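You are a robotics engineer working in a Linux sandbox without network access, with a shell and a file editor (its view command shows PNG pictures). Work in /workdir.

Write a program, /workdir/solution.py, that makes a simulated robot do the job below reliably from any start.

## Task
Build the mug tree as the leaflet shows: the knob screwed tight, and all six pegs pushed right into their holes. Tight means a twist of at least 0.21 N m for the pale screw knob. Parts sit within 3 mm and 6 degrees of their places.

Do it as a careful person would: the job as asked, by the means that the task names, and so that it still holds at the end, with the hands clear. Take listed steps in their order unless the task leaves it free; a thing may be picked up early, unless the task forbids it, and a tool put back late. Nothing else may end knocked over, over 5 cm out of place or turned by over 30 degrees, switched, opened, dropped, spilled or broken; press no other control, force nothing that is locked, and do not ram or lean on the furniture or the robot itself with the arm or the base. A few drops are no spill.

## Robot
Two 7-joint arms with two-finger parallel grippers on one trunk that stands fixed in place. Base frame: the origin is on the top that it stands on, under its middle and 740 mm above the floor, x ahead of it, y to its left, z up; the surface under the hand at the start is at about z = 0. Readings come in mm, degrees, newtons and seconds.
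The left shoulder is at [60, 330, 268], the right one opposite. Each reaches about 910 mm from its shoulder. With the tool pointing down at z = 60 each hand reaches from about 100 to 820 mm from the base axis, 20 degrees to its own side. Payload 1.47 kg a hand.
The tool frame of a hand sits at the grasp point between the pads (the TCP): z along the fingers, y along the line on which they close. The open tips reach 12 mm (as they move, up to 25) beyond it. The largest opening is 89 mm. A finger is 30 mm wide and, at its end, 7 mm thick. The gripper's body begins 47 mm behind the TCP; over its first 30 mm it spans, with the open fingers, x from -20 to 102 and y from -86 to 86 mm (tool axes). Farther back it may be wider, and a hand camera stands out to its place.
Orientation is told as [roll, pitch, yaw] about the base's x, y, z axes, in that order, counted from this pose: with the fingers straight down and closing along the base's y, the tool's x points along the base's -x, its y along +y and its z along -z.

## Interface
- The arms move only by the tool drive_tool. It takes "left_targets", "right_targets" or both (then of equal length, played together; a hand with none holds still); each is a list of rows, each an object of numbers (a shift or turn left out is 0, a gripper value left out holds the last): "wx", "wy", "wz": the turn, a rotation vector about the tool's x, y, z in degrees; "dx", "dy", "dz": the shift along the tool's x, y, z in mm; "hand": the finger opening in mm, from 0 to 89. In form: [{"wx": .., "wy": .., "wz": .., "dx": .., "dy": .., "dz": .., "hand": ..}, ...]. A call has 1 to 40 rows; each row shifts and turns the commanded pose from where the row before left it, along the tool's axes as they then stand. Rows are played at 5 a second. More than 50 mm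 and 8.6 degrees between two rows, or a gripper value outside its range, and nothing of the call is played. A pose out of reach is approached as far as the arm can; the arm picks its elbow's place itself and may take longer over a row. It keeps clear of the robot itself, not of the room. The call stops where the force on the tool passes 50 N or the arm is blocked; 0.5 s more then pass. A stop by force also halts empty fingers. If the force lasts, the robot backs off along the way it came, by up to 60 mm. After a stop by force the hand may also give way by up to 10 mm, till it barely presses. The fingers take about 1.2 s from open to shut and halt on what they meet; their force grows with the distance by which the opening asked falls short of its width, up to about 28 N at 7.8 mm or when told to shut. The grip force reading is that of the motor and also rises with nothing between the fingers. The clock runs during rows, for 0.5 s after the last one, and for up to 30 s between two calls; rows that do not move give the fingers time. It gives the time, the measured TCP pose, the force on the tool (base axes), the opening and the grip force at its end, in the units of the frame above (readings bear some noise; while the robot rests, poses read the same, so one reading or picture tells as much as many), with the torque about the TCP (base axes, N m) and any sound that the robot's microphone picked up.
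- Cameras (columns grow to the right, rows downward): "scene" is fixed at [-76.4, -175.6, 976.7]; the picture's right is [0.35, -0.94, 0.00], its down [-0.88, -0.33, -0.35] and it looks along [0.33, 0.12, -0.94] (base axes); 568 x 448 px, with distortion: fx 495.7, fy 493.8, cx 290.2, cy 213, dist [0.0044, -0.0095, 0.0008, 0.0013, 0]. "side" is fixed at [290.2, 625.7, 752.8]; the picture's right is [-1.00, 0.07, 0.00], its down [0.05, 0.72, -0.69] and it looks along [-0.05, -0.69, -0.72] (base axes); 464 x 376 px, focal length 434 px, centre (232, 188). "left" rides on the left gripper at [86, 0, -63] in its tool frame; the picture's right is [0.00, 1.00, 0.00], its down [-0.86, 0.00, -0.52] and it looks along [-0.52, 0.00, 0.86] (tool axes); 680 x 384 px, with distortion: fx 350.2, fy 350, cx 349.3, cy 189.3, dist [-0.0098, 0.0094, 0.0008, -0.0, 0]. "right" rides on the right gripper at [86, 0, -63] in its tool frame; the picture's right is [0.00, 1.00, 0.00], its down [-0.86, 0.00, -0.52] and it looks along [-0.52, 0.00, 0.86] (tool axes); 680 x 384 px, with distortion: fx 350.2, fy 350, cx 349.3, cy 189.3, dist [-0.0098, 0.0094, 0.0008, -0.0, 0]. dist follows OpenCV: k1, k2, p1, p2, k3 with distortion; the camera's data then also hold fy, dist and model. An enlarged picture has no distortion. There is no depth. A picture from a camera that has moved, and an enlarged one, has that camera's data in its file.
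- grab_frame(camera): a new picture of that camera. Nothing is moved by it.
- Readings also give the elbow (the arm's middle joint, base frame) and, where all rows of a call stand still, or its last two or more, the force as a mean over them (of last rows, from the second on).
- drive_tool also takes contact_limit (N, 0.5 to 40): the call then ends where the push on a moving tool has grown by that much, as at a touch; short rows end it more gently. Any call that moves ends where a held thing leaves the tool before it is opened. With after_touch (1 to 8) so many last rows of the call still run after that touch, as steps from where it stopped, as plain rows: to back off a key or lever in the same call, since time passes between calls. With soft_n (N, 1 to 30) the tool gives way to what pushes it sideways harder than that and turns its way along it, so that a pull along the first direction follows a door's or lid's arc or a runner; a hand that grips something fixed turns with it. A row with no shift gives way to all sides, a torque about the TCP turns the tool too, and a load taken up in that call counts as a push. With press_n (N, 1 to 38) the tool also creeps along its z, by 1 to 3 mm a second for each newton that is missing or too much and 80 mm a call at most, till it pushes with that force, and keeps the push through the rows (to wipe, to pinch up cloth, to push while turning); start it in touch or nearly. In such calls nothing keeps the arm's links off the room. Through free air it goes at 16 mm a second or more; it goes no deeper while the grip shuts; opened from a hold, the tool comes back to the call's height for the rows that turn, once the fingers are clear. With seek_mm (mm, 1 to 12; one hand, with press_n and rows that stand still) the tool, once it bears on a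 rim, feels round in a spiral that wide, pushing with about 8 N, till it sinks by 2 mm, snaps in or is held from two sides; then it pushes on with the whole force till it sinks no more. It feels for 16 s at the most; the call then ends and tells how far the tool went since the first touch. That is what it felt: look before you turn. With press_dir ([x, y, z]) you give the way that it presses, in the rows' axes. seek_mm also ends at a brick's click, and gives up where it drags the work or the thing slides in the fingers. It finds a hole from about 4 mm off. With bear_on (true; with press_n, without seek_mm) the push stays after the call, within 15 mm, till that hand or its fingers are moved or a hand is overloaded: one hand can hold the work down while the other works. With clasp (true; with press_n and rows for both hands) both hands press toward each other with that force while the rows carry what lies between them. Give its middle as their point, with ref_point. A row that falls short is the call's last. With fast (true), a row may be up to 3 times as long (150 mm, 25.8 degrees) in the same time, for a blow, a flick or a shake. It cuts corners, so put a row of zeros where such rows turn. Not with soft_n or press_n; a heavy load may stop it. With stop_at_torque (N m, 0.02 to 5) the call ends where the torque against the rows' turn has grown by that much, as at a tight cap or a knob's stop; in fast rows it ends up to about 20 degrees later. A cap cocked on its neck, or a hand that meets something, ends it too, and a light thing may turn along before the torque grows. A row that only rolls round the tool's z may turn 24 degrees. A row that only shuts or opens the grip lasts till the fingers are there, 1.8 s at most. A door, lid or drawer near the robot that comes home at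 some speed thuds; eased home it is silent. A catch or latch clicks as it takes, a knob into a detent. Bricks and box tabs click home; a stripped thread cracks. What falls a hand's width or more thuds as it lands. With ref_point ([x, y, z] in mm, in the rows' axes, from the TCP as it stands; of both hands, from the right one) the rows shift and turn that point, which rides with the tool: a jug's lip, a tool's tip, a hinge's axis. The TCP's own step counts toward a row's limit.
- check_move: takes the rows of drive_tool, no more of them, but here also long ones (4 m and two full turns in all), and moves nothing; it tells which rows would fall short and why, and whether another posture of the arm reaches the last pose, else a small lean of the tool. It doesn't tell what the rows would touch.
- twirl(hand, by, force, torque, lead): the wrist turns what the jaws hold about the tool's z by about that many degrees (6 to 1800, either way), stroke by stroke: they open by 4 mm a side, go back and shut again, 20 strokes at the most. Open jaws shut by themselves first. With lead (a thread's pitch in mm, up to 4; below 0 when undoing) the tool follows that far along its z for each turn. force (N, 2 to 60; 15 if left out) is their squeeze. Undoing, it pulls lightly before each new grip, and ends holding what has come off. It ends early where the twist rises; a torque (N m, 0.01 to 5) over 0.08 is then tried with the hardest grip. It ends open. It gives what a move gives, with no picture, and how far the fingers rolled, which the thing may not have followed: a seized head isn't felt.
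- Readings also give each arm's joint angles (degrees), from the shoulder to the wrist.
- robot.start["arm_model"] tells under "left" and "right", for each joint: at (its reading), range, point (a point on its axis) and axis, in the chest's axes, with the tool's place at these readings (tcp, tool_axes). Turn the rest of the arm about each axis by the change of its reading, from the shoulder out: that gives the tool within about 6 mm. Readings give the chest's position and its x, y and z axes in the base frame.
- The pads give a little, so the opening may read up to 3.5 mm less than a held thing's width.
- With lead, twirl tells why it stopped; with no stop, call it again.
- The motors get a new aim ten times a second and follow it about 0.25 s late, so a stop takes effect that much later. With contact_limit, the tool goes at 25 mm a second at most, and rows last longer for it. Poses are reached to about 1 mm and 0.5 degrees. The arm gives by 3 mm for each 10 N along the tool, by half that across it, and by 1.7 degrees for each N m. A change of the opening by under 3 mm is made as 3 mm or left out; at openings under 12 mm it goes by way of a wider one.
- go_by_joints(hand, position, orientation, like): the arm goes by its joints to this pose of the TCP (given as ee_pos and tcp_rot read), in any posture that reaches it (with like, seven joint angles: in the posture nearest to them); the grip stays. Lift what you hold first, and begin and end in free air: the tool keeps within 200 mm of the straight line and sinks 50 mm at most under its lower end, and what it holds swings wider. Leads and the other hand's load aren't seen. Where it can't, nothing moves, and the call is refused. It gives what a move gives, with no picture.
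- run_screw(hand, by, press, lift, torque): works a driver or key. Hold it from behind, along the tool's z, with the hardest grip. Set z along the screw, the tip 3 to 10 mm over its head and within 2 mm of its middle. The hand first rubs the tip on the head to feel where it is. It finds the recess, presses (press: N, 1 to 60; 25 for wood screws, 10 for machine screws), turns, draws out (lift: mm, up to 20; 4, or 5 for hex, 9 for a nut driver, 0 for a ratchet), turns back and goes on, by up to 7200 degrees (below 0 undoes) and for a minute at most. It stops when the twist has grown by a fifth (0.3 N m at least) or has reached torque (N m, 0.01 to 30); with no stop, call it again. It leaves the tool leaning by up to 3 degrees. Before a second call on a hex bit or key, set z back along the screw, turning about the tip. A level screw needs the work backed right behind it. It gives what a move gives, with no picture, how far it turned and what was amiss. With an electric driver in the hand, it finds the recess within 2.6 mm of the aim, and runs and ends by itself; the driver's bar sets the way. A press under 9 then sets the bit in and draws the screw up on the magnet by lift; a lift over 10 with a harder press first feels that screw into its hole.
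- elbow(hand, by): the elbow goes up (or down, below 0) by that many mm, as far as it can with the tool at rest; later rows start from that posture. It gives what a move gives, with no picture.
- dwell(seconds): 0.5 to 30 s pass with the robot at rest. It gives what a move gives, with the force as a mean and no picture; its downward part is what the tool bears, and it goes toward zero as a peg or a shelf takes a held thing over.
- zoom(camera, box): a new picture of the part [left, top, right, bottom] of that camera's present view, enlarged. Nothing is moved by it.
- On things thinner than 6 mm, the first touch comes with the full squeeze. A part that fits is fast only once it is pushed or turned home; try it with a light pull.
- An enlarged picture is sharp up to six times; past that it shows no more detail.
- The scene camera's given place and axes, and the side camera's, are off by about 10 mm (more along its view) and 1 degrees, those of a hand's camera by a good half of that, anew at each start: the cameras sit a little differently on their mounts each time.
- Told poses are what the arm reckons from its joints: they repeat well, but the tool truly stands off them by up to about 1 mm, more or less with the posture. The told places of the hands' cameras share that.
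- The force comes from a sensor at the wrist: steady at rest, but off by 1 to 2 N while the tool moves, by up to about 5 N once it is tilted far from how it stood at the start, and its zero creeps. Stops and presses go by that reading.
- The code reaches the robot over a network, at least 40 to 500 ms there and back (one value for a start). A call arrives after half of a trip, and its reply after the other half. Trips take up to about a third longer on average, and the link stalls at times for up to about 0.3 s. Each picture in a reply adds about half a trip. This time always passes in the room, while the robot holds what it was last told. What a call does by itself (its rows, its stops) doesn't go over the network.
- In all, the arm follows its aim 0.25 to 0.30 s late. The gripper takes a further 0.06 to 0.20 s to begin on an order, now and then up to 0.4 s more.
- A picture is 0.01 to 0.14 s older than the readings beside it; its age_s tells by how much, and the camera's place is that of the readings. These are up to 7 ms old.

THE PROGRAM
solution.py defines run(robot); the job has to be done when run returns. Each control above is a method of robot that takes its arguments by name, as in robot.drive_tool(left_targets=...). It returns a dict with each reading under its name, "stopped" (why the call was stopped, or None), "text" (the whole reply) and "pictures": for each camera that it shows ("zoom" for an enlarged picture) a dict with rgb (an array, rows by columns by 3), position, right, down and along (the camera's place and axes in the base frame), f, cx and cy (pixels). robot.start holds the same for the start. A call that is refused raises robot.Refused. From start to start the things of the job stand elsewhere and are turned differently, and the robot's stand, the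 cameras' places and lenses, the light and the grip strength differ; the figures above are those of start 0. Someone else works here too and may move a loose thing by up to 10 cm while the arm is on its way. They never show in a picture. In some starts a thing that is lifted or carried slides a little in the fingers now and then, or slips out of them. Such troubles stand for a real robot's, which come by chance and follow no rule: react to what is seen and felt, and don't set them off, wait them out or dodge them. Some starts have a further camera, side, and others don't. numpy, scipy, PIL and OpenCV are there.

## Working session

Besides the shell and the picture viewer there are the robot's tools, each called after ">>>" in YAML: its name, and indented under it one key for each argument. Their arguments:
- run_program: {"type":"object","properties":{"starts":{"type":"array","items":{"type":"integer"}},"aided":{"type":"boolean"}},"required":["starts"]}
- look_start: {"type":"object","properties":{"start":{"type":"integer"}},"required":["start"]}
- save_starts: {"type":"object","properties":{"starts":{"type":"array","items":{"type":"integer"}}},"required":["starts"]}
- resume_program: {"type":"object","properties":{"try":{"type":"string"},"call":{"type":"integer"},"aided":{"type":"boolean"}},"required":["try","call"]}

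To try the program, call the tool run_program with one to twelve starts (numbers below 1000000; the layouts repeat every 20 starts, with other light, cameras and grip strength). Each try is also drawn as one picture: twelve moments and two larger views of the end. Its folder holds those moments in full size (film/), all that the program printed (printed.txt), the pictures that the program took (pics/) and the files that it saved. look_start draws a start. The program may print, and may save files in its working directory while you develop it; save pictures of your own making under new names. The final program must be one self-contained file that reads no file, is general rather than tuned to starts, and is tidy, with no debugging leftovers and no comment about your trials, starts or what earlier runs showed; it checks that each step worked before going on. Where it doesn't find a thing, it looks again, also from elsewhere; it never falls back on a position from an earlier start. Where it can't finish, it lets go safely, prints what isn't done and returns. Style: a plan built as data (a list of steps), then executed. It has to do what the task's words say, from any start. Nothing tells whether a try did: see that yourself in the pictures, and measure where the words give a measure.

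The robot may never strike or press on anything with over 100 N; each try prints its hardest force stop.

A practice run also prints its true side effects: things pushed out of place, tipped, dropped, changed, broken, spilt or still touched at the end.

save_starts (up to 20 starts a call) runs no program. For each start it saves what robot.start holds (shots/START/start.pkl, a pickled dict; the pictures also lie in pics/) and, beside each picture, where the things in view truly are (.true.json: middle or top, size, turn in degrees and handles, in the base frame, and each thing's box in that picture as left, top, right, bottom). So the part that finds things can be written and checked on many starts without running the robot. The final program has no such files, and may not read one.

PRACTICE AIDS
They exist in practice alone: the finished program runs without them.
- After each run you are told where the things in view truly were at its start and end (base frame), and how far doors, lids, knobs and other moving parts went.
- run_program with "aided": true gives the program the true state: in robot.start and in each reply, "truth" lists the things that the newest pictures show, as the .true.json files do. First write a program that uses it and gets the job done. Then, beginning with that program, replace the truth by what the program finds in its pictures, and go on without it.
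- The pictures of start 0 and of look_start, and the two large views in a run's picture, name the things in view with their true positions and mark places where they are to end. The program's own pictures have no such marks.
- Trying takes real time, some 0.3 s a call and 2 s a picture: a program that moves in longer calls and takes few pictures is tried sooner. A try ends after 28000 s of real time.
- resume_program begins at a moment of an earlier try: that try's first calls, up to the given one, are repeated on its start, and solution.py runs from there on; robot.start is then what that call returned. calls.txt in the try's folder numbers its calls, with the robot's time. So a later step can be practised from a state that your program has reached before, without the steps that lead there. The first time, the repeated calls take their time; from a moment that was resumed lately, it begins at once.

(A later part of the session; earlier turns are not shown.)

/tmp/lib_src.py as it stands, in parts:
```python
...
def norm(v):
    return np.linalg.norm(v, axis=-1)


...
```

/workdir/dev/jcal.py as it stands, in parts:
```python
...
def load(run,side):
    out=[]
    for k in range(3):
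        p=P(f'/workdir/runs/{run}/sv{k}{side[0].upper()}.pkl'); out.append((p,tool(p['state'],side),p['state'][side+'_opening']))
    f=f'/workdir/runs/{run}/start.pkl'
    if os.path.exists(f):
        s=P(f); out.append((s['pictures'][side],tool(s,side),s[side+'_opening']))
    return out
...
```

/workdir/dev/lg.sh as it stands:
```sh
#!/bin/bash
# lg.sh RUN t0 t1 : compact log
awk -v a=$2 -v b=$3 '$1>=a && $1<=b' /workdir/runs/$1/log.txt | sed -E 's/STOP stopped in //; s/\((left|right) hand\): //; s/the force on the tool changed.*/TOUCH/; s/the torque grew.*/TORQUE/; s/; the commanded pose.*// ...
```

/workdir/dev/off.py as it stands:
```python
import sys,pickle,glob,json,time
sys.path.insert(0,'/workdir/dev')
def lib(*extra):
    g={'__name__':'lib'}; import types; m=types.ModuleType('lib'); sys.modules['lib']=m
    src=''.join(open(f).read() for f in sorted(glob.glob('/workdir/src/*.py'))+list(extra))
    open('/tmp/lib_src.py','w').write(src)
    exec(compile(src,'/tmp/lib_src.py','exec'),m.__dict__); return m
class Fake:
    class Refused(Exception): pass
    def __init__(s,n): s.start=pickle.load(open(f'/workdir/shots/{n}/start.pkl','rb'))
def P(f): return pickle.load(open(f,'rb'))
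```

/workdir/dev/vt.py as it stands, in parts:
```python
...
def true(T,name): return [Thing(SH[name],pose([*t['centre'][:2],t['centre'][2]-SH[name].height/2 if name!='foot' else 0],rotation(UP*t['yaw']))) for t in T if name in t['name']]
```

```bash
cd /workdir && python3 - <<'E'
import json,glob
for n in range(20):
    T={}
    for f in glob.glob(f'shots/{n}/pics/*.true.json'):
        for t in json.load(open(f))['things']: T[tuple(t['centre'])]=t
    print(n,' '.join(f"{t['name'].split()[-1][:4]}({t['centre'][0]:.0f},{t['centre'][1]:.0f}){'L' if t['tilt'] else ''}" for t in sorted(T.values(),key=lambda t:t['name'].split()[-1]) if 'mug peg' not in t['name']))
E
```

```text
0 bloc(208,-229) coll(116,-91) foot(268,-29) hub(356,112) hub(50,147) knob(414,-169)L leaf(531,143) mall(545,-590) spac(286,244)
1 bloc(395,-301) coll(322,92) foot(354,-30) hub(143,4) hub(390,203) knob(402,-168) leaf(659,162) spac(450,296)
2 bloc(357,-225) coll(428,68) foot(176,29) hub(317,204) hub(227,305) knob(454,-6) leaf(540,342) mall(645,-490) spac(239,224)
3 bloc(349,-246) coll(172,82) foot(314,-1) hub(229,-208) hub(294,298) knob(504,-40) leaf(541,279) mall(595,-540) spac(225,214)
4 bloc(223,-66) coll(309,259) foot(228,128) hub(491,200) hub(383,124) knob(364,-32)L spac(465,9)
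5 bloc(344,-201) coll(209,413) foot(291,52) hub(438,333) hub(352,277) knob(451,30)L leaf(638,365) mall(645,-490) spac(386,193)
6 coll(507,-204) foot(363,-111) hub(213,-194) hub(141,-89) knob(380,-307)L leaf(629,169) spac(403,220)
7 coll(331,473) foot(334,281) hub(237,510) hub(176,325) knob(423,158) leaf(599,540) mall(595,-240) spac(451,220)
8 bloc(329,-184) coll(367,332) foot(383,57) hub(291,262) hub(187,-24) knob(459,-79)L leaf(629,404) spac(448,186)
9 bloc(231,-250) coll(387,125) foot(205,-25) hub(114,122) hub(246,149) knob(429,-113)L leaf(618,318) mall(595,-540) spac(292,281)
10 bloc(432,-199) coll(427,260) foot(355,28) hub(257,364) hub(176,153) knob(529,19)L leaf(669,300) mall(645,-490) spac(262,240)
11 bloc(232,-219) coll(-28,241) foot(194,76) hub(262,265) hub(288,379) knob(259,-96) leaf(498,240) mall(545,-490) spac(420,-75)
12 bloc(362,-316) coll(435,-59) foot(201,0) hub(269,179) hub(418,62) knob(359,-91) leaf(649,123) spac(194,227)
13 bloc(192,-84) coll(422,468) foot(300,174) hub(519,335) hub(603,269) knob(405,-8) leaf(782,112) spac(563,194)
14 coll(342,-32) foot(162,155) hub(490,260) hub(276,430) knob(340,-133)L leaf(686,100) spac(382,29)
15 bloc(262,-175) coll(288,299) foot(357,8) hub(194,-1) hub(408,190) knob(543,-69) leaf(642,235) spac(237,214)
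16 bloc(250,-176) coll(299,302) foot(363,91) hub(184,52) hub(392,324) knob(443,-64) leaf(648,377) mall(645,-490) spac(212,172)
17 bloc(393,-327) coll(267,28) foot(284,-99) hub(348,92) hub(195,73) knob(444,-148)L leaf(624,137) mall(645,-590) spac(208,263)
18 bloc(297,-113) coll(361,225) foot(281,105) hub(258,386) hub(122,4) knob(467,32) leaf(555,305) mall(595,-440) spac(116,159)
19 bloc(292,-240) coll(428,264) foot(232,-38) hub(317,231) hub(428,-4) knob(402,-222) leaf(645,201) mall(645,-590) spac(176,179)
```

```bash
cd /workdir && W=210 dev/lg.sh 017_start2 820 935 | cut -c1-200
```

```text
 820.4 r g>push_home n5 p[314.7 -55.5 241.3] F[0.2 0.1 0.4] tw0.00 o0.0 
 820.4 PIC 65 right fit_peg>g>look
 820.4 PEG expected [214.5 4.1 144.1] [([131.0, 4.0, 143.0], 52, 11.0), ([175.0, 78.0, 143.0], 52, 136.0), ([217.0, 3.0, 143.0], 52, 81.0)]
 820.4 ===== upper peg 1
 824.3 l present_hole>turn_tree>set_fingers n1 p[174.6 28.3 297.] F[0.1 0. -0.1] tw-0.00 o54.4 
 824.3 PIC 66 left turn_tree>over_knob>look
 824.3 fit#103 turn_tree>over_knob>measure_tree v[66] ['hub', 'collar', 'knob'] d[0.4 -0.1 -0.8] r[0. 0. 0.] -> [174.1 28.3 199.2] yaw150.2 ag0.99 n256
 826.5 l turn_tree>steer n1 p[172.8 28.4 305.4] F[-0.1 -0.1 -0.4] tw-0.00 o54.4 
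 828.7 l present_hole>turn_tree>roll n4 p[173.1 27.9 305.6] F[0.2 -0.2 0.1] tw-0.00 o45.4 
 832.1 l present_hole>turn_tree>roll n9 p[173.3 28.5 305.6] F[-0.4 0.6 0.5] tw0.10 o31.4 
 833.4 l present_hole>turn_tree>set_fingers n1 p[173.3 28.5 305.6] F[0.2 -0.6 0.1] tw0.02 o31.4 
 834.9 l present_hole>turn_tree>bear_down n2 {'press_n': 12.0, 'press_dir': [-0.01, -0.01, 1.0], 'bear_on': True} p[173.5 28. 305.7] F[-3.1 5.2 15.2] tw0.04 o31.4 
 839.6 r take>go>travel n10 p[378.4 -219.2 168.3] F[0.2 0. 0.5] tw0.01 o30.1 
 839.6 PIC 67 right fetch>take>look
 839.6 fit#104 take>confirm>settle v[67] ['peg'] d[1.5 -0.1 0.] r[0. 0. 0.] -> [379.6 -220.6 8.] yaw0.0 ag0.86 n102
 842.2 r take>steer n3 p[378.6 -221. 134.6] F[0.1 -0.3 0.4] tw0.01 o30.1 
 845.4 r take>steer n3 c5 p[379.7 -220.4 83.3] F[0.2 -0.3 0.4] tw0.00 o30.1 
 846.8 r take>steer n2 c5 p[379.7 -220.3 74.4] F[0.1 -0.3 0.4] tw0.00 o30.1 
 846.8 PIC 68 right fetch>take>look
 846.8 fit#105 take>confirm>settle v[68] ['peg'] d[-2.1 -0.5 0.] r[0. 0. 0.] -> [377.6 -221.1 8.] yaw0.0 ag0.91 n78
 849.6 r fetch>take>set_fingers n1 p[379.9 -220.2 74.7] F[0.3 -0.4 0.7] tw0.01 o14.1 
 851.6 r fetch>take n5 p[379.8 -221. 104.2] F[0.2 -0.4 0.3] tw-0.00 o14.1 
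 853.3 r fetch>take n3 p[379.5 -221.1 163.9] F[0.2 -0.1 0.1] tw0.01 o14.1 
 857.0 r set_peg>go>travel n10 p[272.2 -27.8 298.9] F[0.2 0.2 0.2] tw0.01 o14.1 
 857.0 PIC 69 right g>set_peg>look
 857.0 fit#106 g>set_peg>measure_load v[69] ['peg'] d[1.6 0.2 -1.3] r[-0.1 0. -0.] -> [-1. 0.2 65.4] yaw-0.1 ag1.00 n48
 857.0 fit#107 g>set_peg>measure_load v[69] ['peg'] d[2.5 0.1 -2.7] r[-0.2 -0.1 -0.] -> [-0.2 0.2 64.] yaw-0.1 ag1.00 n47
 857.0 PIC 70 right set_peg>sight_hole>look
 857.0 fit#108 set_peg>sight_hole>measure_hub v[70] ['hub'] d[-1.2 -0.3 -0.] r[0. 0. 0.] -> [172.9 28. 200.] yaw90.2 ag1.00 n110
 857.0 fit#109 sight_hole>measure_hub>measure_holes v[70] ['hub'] d[-0. 0. -0.] r[0. 0. -0.8] -> [172.9 28. 199.9] yaw85.5 ag0.93 n136
 857.0 fit#110 sight_hole>measure_hub>measure_holes v[70] ['hub'] d[0. 0. -0.] r[0. 0. 0.5] -> [172.9 28. 199.9] yaw90.7 ag0.99 n137
 857.0 fit#111 sight_hole>measure_hub>measure_holes v[70] ['hub'] d[-0. 0. -0.] r[0. 0. -3.4] -> [172.9 28. 199.9] yaw90.9 ag0.99 n137
 860.6 r set_peg>steer n3 p[255.2 -18.7 285.9] F[0.3 -0.1 0.6] tw0.01 o14.1 
 860.6 PIC 71 right g>set_peg>look
 860.6 fit#112 g>set_peg>measure_load v[71] ['peg'] d[0.3 -0. -0.5] r[-0. -0. -0.] -> [-0.7 0.2 64.8] yaw-0.1 ag1.00 n54
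 860.6 fit#113 g>set_peg>measure_load v[71] ['peg'] d[0.6 -0. -0.9] r[-0. -0.2 -0.] -> [-0.5 0.2 64.5] yaw-0.1 ag1.00 n52
 860.6 PIC 72 right set_peg>sight_hole>look
 860.6 fit#114 set_peg>sight_hole>measure_hub v[72] ['hub'] d[-1.1 0. 0.1] r[0. 0. 0.] -> [171.8 28. 200.1] yaw90.7 ag0.98 n112
 860.6 fit#115 sight_hole>measure_hub>measure_holes v[72] ['hub'] d[-0. 0. -0.] r[0. 0. 0.2] -> [171.8 28. 200.1] yaw85.9 ag0.91 n135
 860.6 fit#116 sight_hole>measure_hub>measure_holes v[72] ['hub'] d[-0. 0. -0.] r[0. 0. 1.2] -> [171.8 28.1 200.1] yaw90.9 ag0.99 n133
 860.6 fit#117 sight_hole>measure_hub>measure_holes v[72] ['hub'] d[-0. 0. -0.] r[0. 0. -2.7] -> [171.8 28.1 200.1] yaw91.0 ag0.99 n132
 863.9 r set_peg>steer n1 p[249.7 -14.7 280.] F[0.3 0.1 0.4] tw0.01 o14.1 
 865.2 r set_peg>steer n1 p[245.7 -13. 277.1] F[1. -0.5 0.6] tw0.01 o14.1 
 868.0 r set_peg>push_in n12 c14 p[238.6 -8.9 270.4] F[1. -0.8 0.7] tw0.00 o14.1 row 9 TOUCH
 869.9 r set_peg>push_in n7 c14 p[238.6 -8.9 270.4] F[0.5 -1. 0.7] tw0.01 o14.1 row 4 TOUCH
 872.1 r set_peg>push_in n6 p[269.1 -25.8 299.2] F[0.2 -0.1 0.2] tw0.01 o14.1 
 872.1 !!!!! Trouble the peg does not go into its hole
 873.8 l recover>stand_off>set_fingers n1 p[173.3 28.4 298.4] F[0. -0.1 -0.3] tw-0.00 o54.4 
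 875.5 l recover>stand_off n3 p[173.2 28.4 368.8] F[0.3 -0.2 -0.1] tw-0.01 o54.4 
 879.8 r go>park>travel n12 p[319.9 -431. 409.2] F[0.1 -0.3 0.1] tw-0.00 o14.1 
 881.9 l reach_for_knob>go>travel n1 p[171.9 27.7 369.6] F[0.3 -0.3 -0.4] tw-0.01 o54.7 
 881.9 PIC 73 left reach_for_knob>over_knob>look
 881.9 fit#118 reach_for_knob>over_knob>measure_tree v[73] ['hub', 'collar', 'knob'] d[2.7 -0.6 0.3] r[0. 0. 0.] -> [174.5 27.5 200.3] yaw91.0 ag0.98 n265
 884.2 l reach_for_knob>steer n1 p[174.1 28. 347.4] F[0.3 -0.3 -0.1] tw-0.00 o54.7 
 887.0 l reach_for_knob>steer n3 c5 p[174.2 27.2 305.5] F[0.6 -0.4 0.] tw-0.00 o54.4 
 889.6 l present_hole>turn_tree>set_fingers n1 p[174.4 27.3 305.6] F[0.3 -0.4 0.1] tw-0.00 o54.4 
 889.6 PIC 74 left turn_tree>over_knob>look
 889.6 fit#119 turn_tree>over_knob>measure_tree v[74] ['hub', 'collar', 'knob'] d[-0.6 0.4 -0.3] r[0. 0. 0.] -> [173.9 27.9 199.7] yaw91.0 ag0.98 n260
 891.9 l turn_tree>steer n1 p[174. 27.3 304.7] F[0.3 -0.3 0.2] tw-0.00 o54.4 
 893.9 l present_hole>turn_tree>set_fingers n1 p[173.8 27.6 304.7] F[-1.2 1.1 0.1] tw-0.00 o31.4 
 895.4 l present_hole>turn_tree>bear_down n2 {'press_n': 12.0, 'press_dir': [-0.0, -0.01, 1.0], 'bear_on': True} p[173.8 27.3 304.6] F[-2.7 4.5 13.6] tw0.01 o31.4 
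 899.6 r set_peg>go>travel n13 p[271.1 -25.8 298.] F[0.2 -0.2 0.1] tw0.02 o14.1 
 899.6 PIC 75 right g>set_peg>look
 899.6 fit#120 g>set_peg>measure_load v[75] ['peg'] d[2.3 -0. 0.2] r[0. 0. 0.] -> [1.7 0.1 65.] yaw0.0 ag0.92 n49
 899.6 fit#121 g>set_peg>measure_load v[75] ['peg'] d[0.7 -0. -1.3] r[0.1 3.3 -0.] -> [2.7 0.1 63.4] yaw0.0 ag1.00 n49
 899.6 PIC 76 right set_peg>sight_hole>look
 899.6 fit#122 set_peg>sight_hole>measure_hub v[76] ['hub'] d[-1. -0.4 -0.2] r[0. 0. 0.] -> [172.9 27.5 199.8] yaw91.0 ag1.00 n112
 899.6 fit#123 sight_hole>measure_hub>measure_holes v[76] ['hub'] d[-0. 0. 0.] r[0. 0. 0.8] -> [172.9 27.5 199.8] yaw85.9 ag0.91 n136
 899.6 fit#124 sight_hole>measure_hub>measure_holes v[76] ['hub'] d[-0. 0. -0.] r[0. 0. 1.6] -> [172.9 27.5 199.8] yaw90.6 ag1.00 n135
 899.6 fit#125 sight_hole>measure_hub>measure_holes v[76] ['hub'] d[-0. 0. -0.] r[0. 0. -2.3] -> [172.9 27.5 199.8] yaw90.7 ag1.00 n135
 903.2 r set_peg>steer n3 p[254.9 -18.4 284.2] F[0.3 -0.1 0.3] tw0.02 o14.1 
 903.2 PIC 77 right g>set_peg>look
 903.2 fit#126 g>set_peg>measure_load v[77] ['peg'] d[-0.4 -0. 0.8] r[-0. -0. 0.] -> [2.3 0.1 64.2] yaw0.0 ag0.98 n52
 903.2 fit#127 g>set_peg>measure_load v[77] ['peg'] d[-0.4 -0. 0.9] r[-0. -0.2 0.] -> [2.2 0.1 64.3] yaw0.0 ag0.98 n52
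 903.2 PIC 78 right set_peg>sight_hole>look
 903.2 fit#128 set_peg>sight_hole>measure_hub v[78] ['hub'] d[-0.1 -0.6 -0.2] r[0. 0. 0.] -> [172.8 26.9 199.8] yaw90.6 ag0.99 n109
 903.2 fit#129 sight_hole>measure_hub>measure_holes v[78] ['hub'] d[-0. 0. -0.] r[0. 0. 4.1] -> [172.7 26.9 199.8] yaw90.7 ag0.99 n134
 903.2 fit#130 sight_hole>measure_hub>measure_holes v[78] ['hub'] d[-0. 0. -0.] r[0. 0. 0.2] -> [172.7 26.9 199.8] yaw90.9 ag0.99 n134
 903.2 fit#131 sight_hole>measure_hub>measure_holes v[78] ['hub'] d[-0.1 0. -0.] r[0. 0. -3.7] -> [172.7 26.9 199.8] yaw91.0 ag0.99 n135
 906.4 r set_peg>steer n1 p[249.1 -15.1 279.4] F[0.3 -0.1 0.3] tw0.02 o14.1 
 907.6 r set_peg>steer n1 p[247.1 -14.3 275.8] F[0.2 -0.1 0.3] tw0.00 o14.1 
 911.1 r set_peg>push_in n12 c14 p[229.9 -4. 257.6] F[5. -4. 4.7] tw0.01 o14.1 
 913.2 r set_peg>release>set_fingers n1 p[229.8 -4.1 257.5] F[0.2 -0.2 0.3] tw0.01 o30.1 
 915.4 r g>set_peg n6 p[279.3 -32.4 300.3] F[0.1 -0.1 0.1] tw0.01 o30.1 
 915.4 PIC 79 right fit_peg>g>look
 915.4 PEG expected [217.1 2.3 248.8] [([132.0, 52.0, 143.0], 52, -48.0), ([217.0, 52.0, 143.0], 52, 77.0), ([218.0, 3.0, 245.0], 52, 54.0), ([174.0, -22.0, 143.0], 52, 22.0)]
 918.6 r push_home>go>travel n1 p[279.7 -33.1 308.8] F[0.2 0.1 0.2] tw-0.00 o0.0 
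 921.9 r push_home>steer n12 c4 p[263.8 -23.4 293.4] F[0.5 -0.5 0.9] tw0.01 o0.0 row 12 TOUCH
 925.2 r g>push_home n11 p[262.3 -23.8 294.] F[14.5 -7.7 17.5] tw-0.01 o0.0 
 926.8 r g>push_home>rest n3 p[262.1 -23.8 293.9] F[13.8 -7.6 17.3] tw-0.00 o0.0 
 929.0 r g>push_home n6 p[263.6 -23.7 293.4] F[0.1 -0.1 0.3] tw-0.00 o0.0 
 931.1 r g>push_home n5 p[316.5 -53.2 343.2] F[0.1 -0.1 0.3] tw-0.01 o0.0 
 931.1 PIC 80 right fit_peg>g>look
 931.1 PEG expected [214.3 3.9 246.1] [([131.0, 52.0, 143.0], 52, -48.0), ([217.0, 52.0, 143.0], 52, 77.0), ([217.0, 3.0, 245.0], 52, 54.0), ([174.0, -22.0, 143.0], 52, 22.0)]
 931.1 ===== upper peg 2
 934.3 l present_hole>turn_tree>set_fingers n1 p[174.1 27.3 297.7] F[0.3 0. 0.2] tw0.00 o54.4 
 934.3 PIC 81 left turn_tree>over_knob>look
 934.3 fit#132 turn_tree>over_knob>measure_tree v[81] ['hub', 'collar', 'knob'] d[1.2 0.3 -0.4] r[0. 0. 0.] -> [173.9 27.2 199.6] yaw91.0 ag0.99 n232
```

```bash
cd /workdir && for r in 017_start3 017_start12 017_start2; do echo $r; W=200 dev/lg.sh $r 0 2000 | grep -E "push_in|set_peg>steer|=====.*peg|!!!!!.*peg|measure_load.*'peg'" | python3 -c "
import sys,re,numpy as np
last=None;fit=None;fits=[]
for l in sys.stdin:
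    if '=====' in l or '!!!!!' in l: print(l.strip()[:40]); continue
    if 'fit#' in l:
        m=re.search(r'r\[(.*?)\] -> \[(.*?)\]',l); fits.append(m.group(1).split()[1]+'>'+m.group(2).replace(' ',',')); continue
    p=np.array(re.search(r'p\[(.*?)\]',l).group(1).split(),float); F=np.array(re.search(r'F\[(.*?)\]',l).group(1).split(),float)
    if 'steer' in l: last=p; continue
    d=p-last
    if fits: print('    load',fits[1::2]); fits=[]
    if 'c14' in l:
        h=np.hypot(*d[:2]); print('   d %.1f  rise %.1f  F %.1f'%(np.linalg.norm(d)-7,np.degrees(np.arctan2(-d[2],h)),np.linalg.norm(F)),F,'TOUCH'*('TOUCH' in l), l.split()[0])
"; done
```

```text
017_start3
436.3 ===== lower peg 1
    load ['0.2>-1.1,0.2,64.', '0.3>-1.4,0.3,64.5']
   d 20.9  rise 40.1  F 7.9 [-2.3 -6.9  3.1]  477.5
494.1 ===== lower peg 2
    load ['-0.6>0.5,0.1,64.', '-0.2>-0.,0.1,64.9']
   d 20.6  rise 41.7  F 3.6 [ 0.7 -3.5  0. ]  538.6
553.5 ===== lower peg 3
    load ['-0.7>0.1,0.2,63.', '-0.3>-0.8,0.3,64.4']
   d 20.9  rise 40.8  F 1.5 [-0.1 -1.5 -0.1]  592.2
608.1 ===== upper peg 1
    load ['-0.4>-0.4,0.1,63.7', '-0.2>-1.1,0.1,64.8']
   d 5.3  rise 33.6  F 1.8 [-0.6  0.9 -1.4] TOUCH 634.7
   d 5.6  rise 33.8  F 2.0 [-0.9  1.3 -1.2] TOUCH 636.0
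638.1 !!!!! Trouble the peg does not go 
    load ['2.>2.,-0.2,60.7', '0.1>1.8,-0.2,61.']
   d 3.6  rise 36.0  F 1.8 [-0.7  1.1 -1.3] TOUCH 663.9
   d 3.8  rise 37.1  F 1.4 [-0.8  0.8 -0.8] TOUCH 665.2
667.1 !!!!! Trouble the peg does not go 
    load ['5.>5.8,-0.1,57.6', '-0.2>5.5,-0.,58.2']
   d 3.3  rise 36.3  F 1.5 [-0.9  1.1 -0.5] TOUCH 693.0
   d 5.7  rise 37.2  F 1.4 [-0.9  0.9 -0.6] TOUCH 694.4
696.5 !!!!! Trouble the peg does not go 
    load ['3.1>7.9,-0.1,53.2', '3.8>8.2,-0.,52.8']
   d 5.9  rise 36.5  F 1.6 [-1.   1.  -0.8] TOUCH 722.4
   d 7.0  rise 35.8  F 1.6 [-0.7  1.1 -1. ] TOUCH 723.7
725.8 !!!!! Trouble the peg does not go 
    load ['2.7>8.8,-0.,50.8', '2.>8.4,0.,51.1']
   d 5.2  rise 38.7  F 1.2 [-0.4  0.6 -0.9] TOUCH 751.9
   d 5.6  rise 37.8  F 1.7 [-1.6  0.3 -0.5] TOUCH 753.2
755.3 !!!!! Trouble the peg does not go 
    load ['3.4>9.8,-0.,50.3', '1.9>9.3,0.1,50.5']
   d 3.6  rise 36.4  F 3.1 [-3.  -0.9  0. ] TOUCH 781.7
   d 4.4  rise 34.9  F 2.2 [-2.   0.8  0.1] TOUCH 783.0
785.1 !!!!! Trouble the peg does not go 
017_start12
742.1 ===== lower peg 1
    load ['0.4>-1.7,-0.1,63.1', '0.8>-3.1,-0.1,65.2']
   d 22.1  rise 40.0  F 6.3 [ 1.4 -5.5  2.7]  789.0
805.7 ===== lower peg 2
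    load ['-0.2>1.5,0.3,63.2', '0.>0.7,0.3,64.6']
   d 21.3  rise 40.1  F 5.0 [ 0.9 -3.8  3.2]  847.8
864.7 ===== lower peg 3
    load ['-0.>1.4,0.2,62.8', '-0.>0.7,0.1,63.8']
   d 20.5  rise 40.9  F 5.6 [ 3.7 -3.1  2.9]  906.1
922.0 ===== upper peg 1
    load ['-1.9>1.,0.5,61.8', '-0.5>0.7,0.4,62.4']
   d 20.9  rise 41.8  F 6.2 [ 3.7 -3.   3.9]  959.0
975.8 ===== upper peg 2
    load ['0.3>0.7,0.4,62.4', '-0.3>-0.,0.3,63.4']
   d 20.4  rise 41.6  F 8.1 [ 3.5 -5.8  4.4]  1018.1
1035.1 ===== upper peg 3
    load ['0.4>-0.,0.4,62.1', '-0.1>-0.7,0.3,63.1']
   d 20.3  rise 42.3  F 7.3 [ 3.1 -5.7  3.3]  1075.8
017_start2
592.5 ===== lower peg 1
    load ['-0.5>-0.8,0.2,62.9', '-0.>-1.6,0.2,64.3']
   d 20.3  rise 40.9  F 13.1 [  1.3 -10.7   7.5]  650.6
670.2 ===== lower peg 2
    load ['-0.3>-0.5,0.2,63.1', '-0.2>-0.9,0.2,63.7']
   d 20.4  rise 41.1  F 5.0 [ 3.6 -2.7  2.1]  722.2
742.6 ===== lower peg 3
    load ['-0.4>1.9,0.1,63.8', '0.3>1.4,0.2,64.7']
   d 21.3  rise 41.4  F 6.2 [ 3.7 -3.7  3.4]  799.8
820.4 ===== upper peg 1
    load ['-0.1>-0.2,0.2,64.', '-0.2>-0.5,0.2,64.5']
   d 3.6  rise 39.3  F 1.5 [ 1.  -0.8  0.7] TOUCH 868.0
   d 3.6  rise 39.3  F 1.3 [ 0.5 -1.   0.7] TOUCH 869.9
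872.1 !!!!! Trouble the peg does not go 
    load ['3.3>2.7,0.1,63.4', '-0.2>2.2,0.1,64.3']
   d 20.1  rise 42.2  F 7.9 [ 5.  -4.   4.7]  911.1
931.1 ===== upper peg 2
    load ['-0.>-1.2,0.2,63.6', '-0.2>-1.5,0.2,64.1']
   d 19.6  rise 41.7  F 5.7 [ 4.4 -3.2  1.8]  983.3
1003.7 ===== upper peg 3
    load ['-0.3>-1.5,0.3,62.9', '-0.2>-1.7,0.3,63.2']
   d 20.2  rise 40.3  F 8.1 [ 3.1 -5.9  4.6]  1059.5
```

```bash
cd /workdir && W=170 dev/lg.sh 017_start3 608 668 | grep -v "take\|turn_tree\|reach_for\|hand" | cut -c1-170; cat dev/vf.py
```

```text
 608.1 r g>push_home n5 p[412.7 -132.6 241.3] F[-0.9 1.2 -0.7] tw-0.02 o0.0 
 608.1 PIC 71 right fit_peg>g>look
 608.1 PEG expected [343.2 -38.6 144.1] [([266.0, -6.0, 143.0], 52, -156.0), ([335.0, 45.0, 143.0], 52, 134.0), ([345.0, -40.0, 144.0], 51, 67.0)]
 608.1 ===== upper peg 1
 628.0 r set_peg>go>travel n17 p[270.8 -104.8 298.8] F[-0.7 0.8 -1.] tw-0.02 o14.1 
 628.0 PIC 74 right g>set_peg>look
 628.0 fit#106 g>set_peg>measure_load v[74] ['peg'] d[1.3 0.1 -1.] r[-0.2 0. -0.] -> [-1.3 0. 65.1] yaw-0.2 ag1.00 n48
 628.0 fit#107 g>set_peg>measure_load v[74] ['peg'] d[2.5 0. -2.4] r[-0.4 -0.4 -0.] -> [-0.4 0.1 63.7] yaw-0.2 ag1.00 n47
 628.0 PIC 75 right set_peg>sight_hole>look
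 628.0 fit#108 set_peg>sight_hole>measure_hub v[75] ['hub'] d[1.4 0.8 0.4] r[0. 0. 0.] -> [316.2 0.4 200.4] yaw-113.5 ag1.00 n111
 628.0 fit#109 sight_hole>measure_hub>measure_holes v[75] ['hub'] d[-0. -0. 0.] r[0. 0. 0.3] -> [316.2 0.3 200.4] yaw-121.3 ag0.88 n134
 628.0 fit#110 sight_hole>measure_hub>measure_holes v[75] ['hub'] d[0. -0. -0.] r[0. 0. 4.3] -> [316.2 0.3 200.4] yaw-113.2 ag1.00 n136
 628.0 fit#111 sight_hole>measure_hub>measure_holes v[75] ['hub'] d[-0. -0. -0.] r[0. 0. 0.5] -> [316.2 0.3 200.4] yaw-113.0 ag0.99 n136
 630.0 r set_peg>steer n3 p[277.9 -87.1 284.9] F[-0.9 0.9 -0.7] tw-0.02 o14.1 
 630.0 PIC 76 right g>set_peg>look
 630.0 fit#112 g>set_peg>measure_load v[76] ['peg'] d[0.1 -0. -0.2] r[-0.1 -0. -0.] -> [-1.2 0.1 64.9] yaw-0.2 ag0.98 n56
 630.0 fit#113 g>set_peg>measure_load v[76] ['peg'] d[0.3 -0.1 -0.3] r[-0.2 -0.2 -0.] -> [-1.1 0.1 64.8] yaw-0.2 ag0.98 n56
 630.0 PIC 77 right set_peg>sight_hole>look
 630.0 fit#114 set_peg>sight_hole>measure_hub v[77] ['hub'] d[-0.1 0.2 0.1] r[0. 0. 0.] -> [316.1 0.5 200.1] yaw-113.2 ag1.00 n112
 630.0 fit#115 sight_hole>measure_hub>measure_holes v[77] ['hub'] d[0. 0. -0.] r[0. 0. -0.1] -> [316.1 0.5 200.1] yaw-120.3 ag0.91 n136
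 630.0 fit#116 sight_hole>measure_hub>measure_holes v[77] ['hub'] d[0. 0. -0.] r[0. 0. 2.9] -> [316.1 0.5 200.1] yaw-113.3 ag1.00 n134
 630.0 fit#117 sight_hole>measure_hub>measure_holes v[77] ['hub'] d[0. 0. -0.] r[0. 0. -0.9] -> [316.1 0.5 200.1] yaw-113.1 ag1.00 n134
 631.6 r set_peg>steer n1 p[282.2 -80.9 280.4] F[-0.7 0.8 -1.] tw-0.02 o14.1 
 632.4 r set_peg>steer n1 p[282.2 -77.7 276.8] F[-0.6 0.9 -1.2] tw-0.02 o14.1 
 634.7 r set_peg>push_in n12 c14 p[286.5 -68.4 270.] F[-0.6 0.9 -1.4] tw-0.02 o14.1 row 8 TOUCH
 636.0 r set_peg>push_in n7 c14 p[286.3 -68.1 269.8] F[-0.9 1.3 -1.2] tw-0.01 o14.1 row 4 TOUCH
 638.1 r set_peg>push_in n7 p[271.9 -101. 299.5] F[-0.9 1.2 -0.7] tw-0.03 o14.1 
 638.1 !!!!! Trouble the peg does not go into its hole
 639.5 l recover>stand_off>set_fingers n1 p[315.4 -0.1 297.2] F[-0.3 0.3 0.5] tw0.01 o54.3 
 640.8 l recover>stand_off n3 p[315. -0.2 367.9] F[0.1 -0.1 0.3] tw0.00 o54.3 
 643.7 r go>park>travel n10 p[319.4 -430.8 409.6] F[-0.9 1.3 -1.2] tw-0.01 o14.1 
 657.4 r set_peg>go>travel n11 p[271.6 -103.7 297.8] F[-0.8 1.4 -0.8] tw-0.02 o14.1 
 657.4 PIC 80 right g>set_peg>look
 657.4 fit#120 g>set_peg>measure_load v[80] ['peg'] d[1.5 -0.2 -1.8] r[0.1 0. 0.] -> [0.4 -0.2 63.1] yaw-0.0 ag0.91 n48
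 657.4 fit#121 g>set_peg>measure_load v[80] ['peg'] d[1.5 -0.2 -4.2] r[0.2 2. -0.] -> [2. -0.2 60.7] yaw-0.0 ag1.00 n50
 657.4 PIC 81 right set_peg>sight_hole>look
 657.4 fit#122 set_peg>sight_hole>measure_hub v[81] ['hub'] d[1.3 0.9 0.2] r[0. 0. 0.] -> [316.6 0.1 200.2] yaw-113.3 ag0.99 n112
 657.4 fit#123 sight_hole>measure_hub>measure_holes v[81] ['hub'] d[-0. -0. 0.] r[0. 0. -0.5] -> [316.6 0.1 200.3] yaw-121.8 ag0.86 n135
 657.4 fit#124 sight_hole>measure_hub>measure_holes v[81] ['hub'] d[-0. -0. 0.] r[0. 0. -0.9] -> [316.6 0.1 200.2] yaw-118.2 ag0.89 n138
 657.4 fit#125 sight_hole>measure_hub>measure_holes v[81] ['hub'] d[-0. -0. -0.] r[0. 0. 0.1] -> [316.6 0.1 200.2] yaw-113.2 ag0.99 n136
 659.4 r set_peg>steer n3 p[280.3 -82.7 283.7] F[-0.7 0.8 -0.6] tw-0.02 o14.1 
 659.4 PIC 82 right g>set_peg>look
 659.4 fit#126 g>set_peg>measure_load v[82] ['peg'] d[-0.1 0. 0.2] r[0. 0. -0.] -> [1.9 -0.2 60.8] yaw-0.0 ag1.00 n50
 659.4 fit#127 g>set_peg>measure_load v[82] ['peg'] d[-0.3 0. 0.3] r[0. 0.1 -0.] -> [1.8 -0.2 61.] yaw-0.0 ag1.00 n50
 659.4 PIC 83 right set_peg>sight_hole>look
 659.4 fit#128 set_peg>sight_hole>measure_hub v[83] ['hub'] d[-0.3 0.3 0.3] r[0. 0. 0.] -> [316.3 0.4 200.3] yaw-113.2 ag1.00 n109
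 659.4 fit#129 sight_hole>measure_hub>measure_holes v[83] ['hub'] d[0. 0. -0.] r[0. 0. 0.9] -> [316.3 0.4 200.3] yaw-118.3 ag0.89 n138
 659.4 fit#130 sight_hole>measure_hub>measure_holes v[83] ['hub'] d[0. 0. -0.] r[0. 0. 1.8] -> [316.3 0.4 200.3] yaw-113.4 ag1.00 n135
 659.4 fit#131 sight_hole>measure_hub>measure_holes v[83] ['hub'] d[0. 0. -0.] r[0. 0. -2.] -> [316.3 0.4 200.3] yaw-113.2 ag1.00 n134
 661.0 r set_peg>steer n1 p[282.5 -77.4 278.] F[-0.8 1.1 -0.6] tw-0.02 o14.1 
 661.9 r set_peg>steer n1 p[283.8 -74.3 275.8] F[-0.6 1.5 -0.9] tw-0.02 o14.1 
 663.9 r set_peg>push_in n12 c14 p[287.7 -66.7 269.6] F[-0.7 1.1 -1.3] tw-0.01 o14.1 row 7 TOUCH
 665.2 r set_peg>push_in n8 c14 p[287.6 -66.6 269.3] F[-0.8 0.8 -0.8] tw-0.02 o14.4 row 4 TOUCH
 667.1 r set_peg>push_in n6 p[274.5 -97.5 297.6] F[-0.6 1.1 -1.4] tw-0.02 o14.4 
 667.1 !!!!! Trouble the peg does not go into its hole
# view/redo logged fits: python3 dev/vf.py RUN fit#...   (red = prior, green = result)
import sys,os; sys.path.insert(0,'/workdir/dev')
from off import *
if 'lib' not in sys.modules: lib()
L=sys.modules['lib']; from lib import *
np.set_printoptions(suppress=True,linewidth=200,precision=2)
SH={s.name:s for s in (HUB,SPACER,COLLAR,KNOB,PEG,FOOT,ROD)}; SH['disc']=DISC; SH['block']=Turned("block","pale",[(12,0),(12,20)])
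def rd(run): return run if '/' in run else glob.glob(f'/workdir/runs/{run}')[0]
def V(run,n,frame=None,tool=None,table=None,in_way=None):
    d=P(f'{rd(run)}/v{n:03d}.pkl'); p=d['pic']; p['rgb']=cv2.imdecode(p['rgb'],1)
    v=View(p,d['frame'] if frame is None else frame,d['table'] if table is None else table,d['tool'] if tool is None else tool,d['opening'],d['in_way'] if in_way is None else in_way); v.truth=d['truth']; v.side=d['side']; v.n=n; return v
_f={}
def F(run,k):
    if run not in _f: _f[run]=P(f'{rd(run)}/fits.pkl')
    f=dict(_f[run][k]); f['views']=[V(run,*a) for a in f['views']]
    for key in('things','hiding'): f[key]=[Thing(SH[n],T) for n,T in f[key] if n in SH]
    return f
def img(v,scale=1):
    im=(255*np.clip((v.light-6)/255,0,1)**.7).astype(np.uint8)[...,::-1].copy()
    return cv2.resize(im,None,fx=scale,fy=scale,interpolation=cv2.INTER_CUBIC)
def dots(im,v,pts,c,scale=1):
    for q in (v.project(pts)+.5)*scale-.5: cv2.circle(im,tuple(np.round(np.clip(q,-999,9999)*8).astype(int)),9,c,-1,cv2.LINE_AA,3)
def show(ims,cols=2):
    h=max(i.shape[0] for i in ims); w=max(i.shape[1] for i in ims); out=np.zeros((h*(-(-len(ims)//cols)),w*min(cols,len(ims)),3),np.uint8)
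    for k,i in enumerate(ims): out[k//cols*h:k//cols*h+i.shape[0],k%cols*w:k%cols*w+i.shape[1]]=i
    cv2.imwrite('/workdir/dev/m.png',out)
def drawfit(f,scale=1,motion=None):
    out=[]
    for v in f['views']:
        im=img(v,scale)
        for M,c in((np.eye(4),(0,0,255)),(f['motion'] if motion is None else motion,(0,255,0))): dots(im,v,visible_edges(v,[t.moved(M) for t in f['things']],f['hiding'],**f['marks']).points,c,scale)
        out.append(im)
    return out
if __name__=='__main__':
    sc=float(os.environ.get('S',1)); show([i for k in sys.argv[2:] for i in (drawfit(F(sys.argv[1],int(k)),sc)[-int(os.environ.get('N',9)):] if k[0]!='v' else [img(V(sys.argv[1],int(k[1:])),sc)])],int(os.environ.get('C',2)))
```

```bash
cd /workdir && S=1 N=1 python3 dev/vf.py 017_start3 113 116 v76 v77
```

```text
(no output)
```

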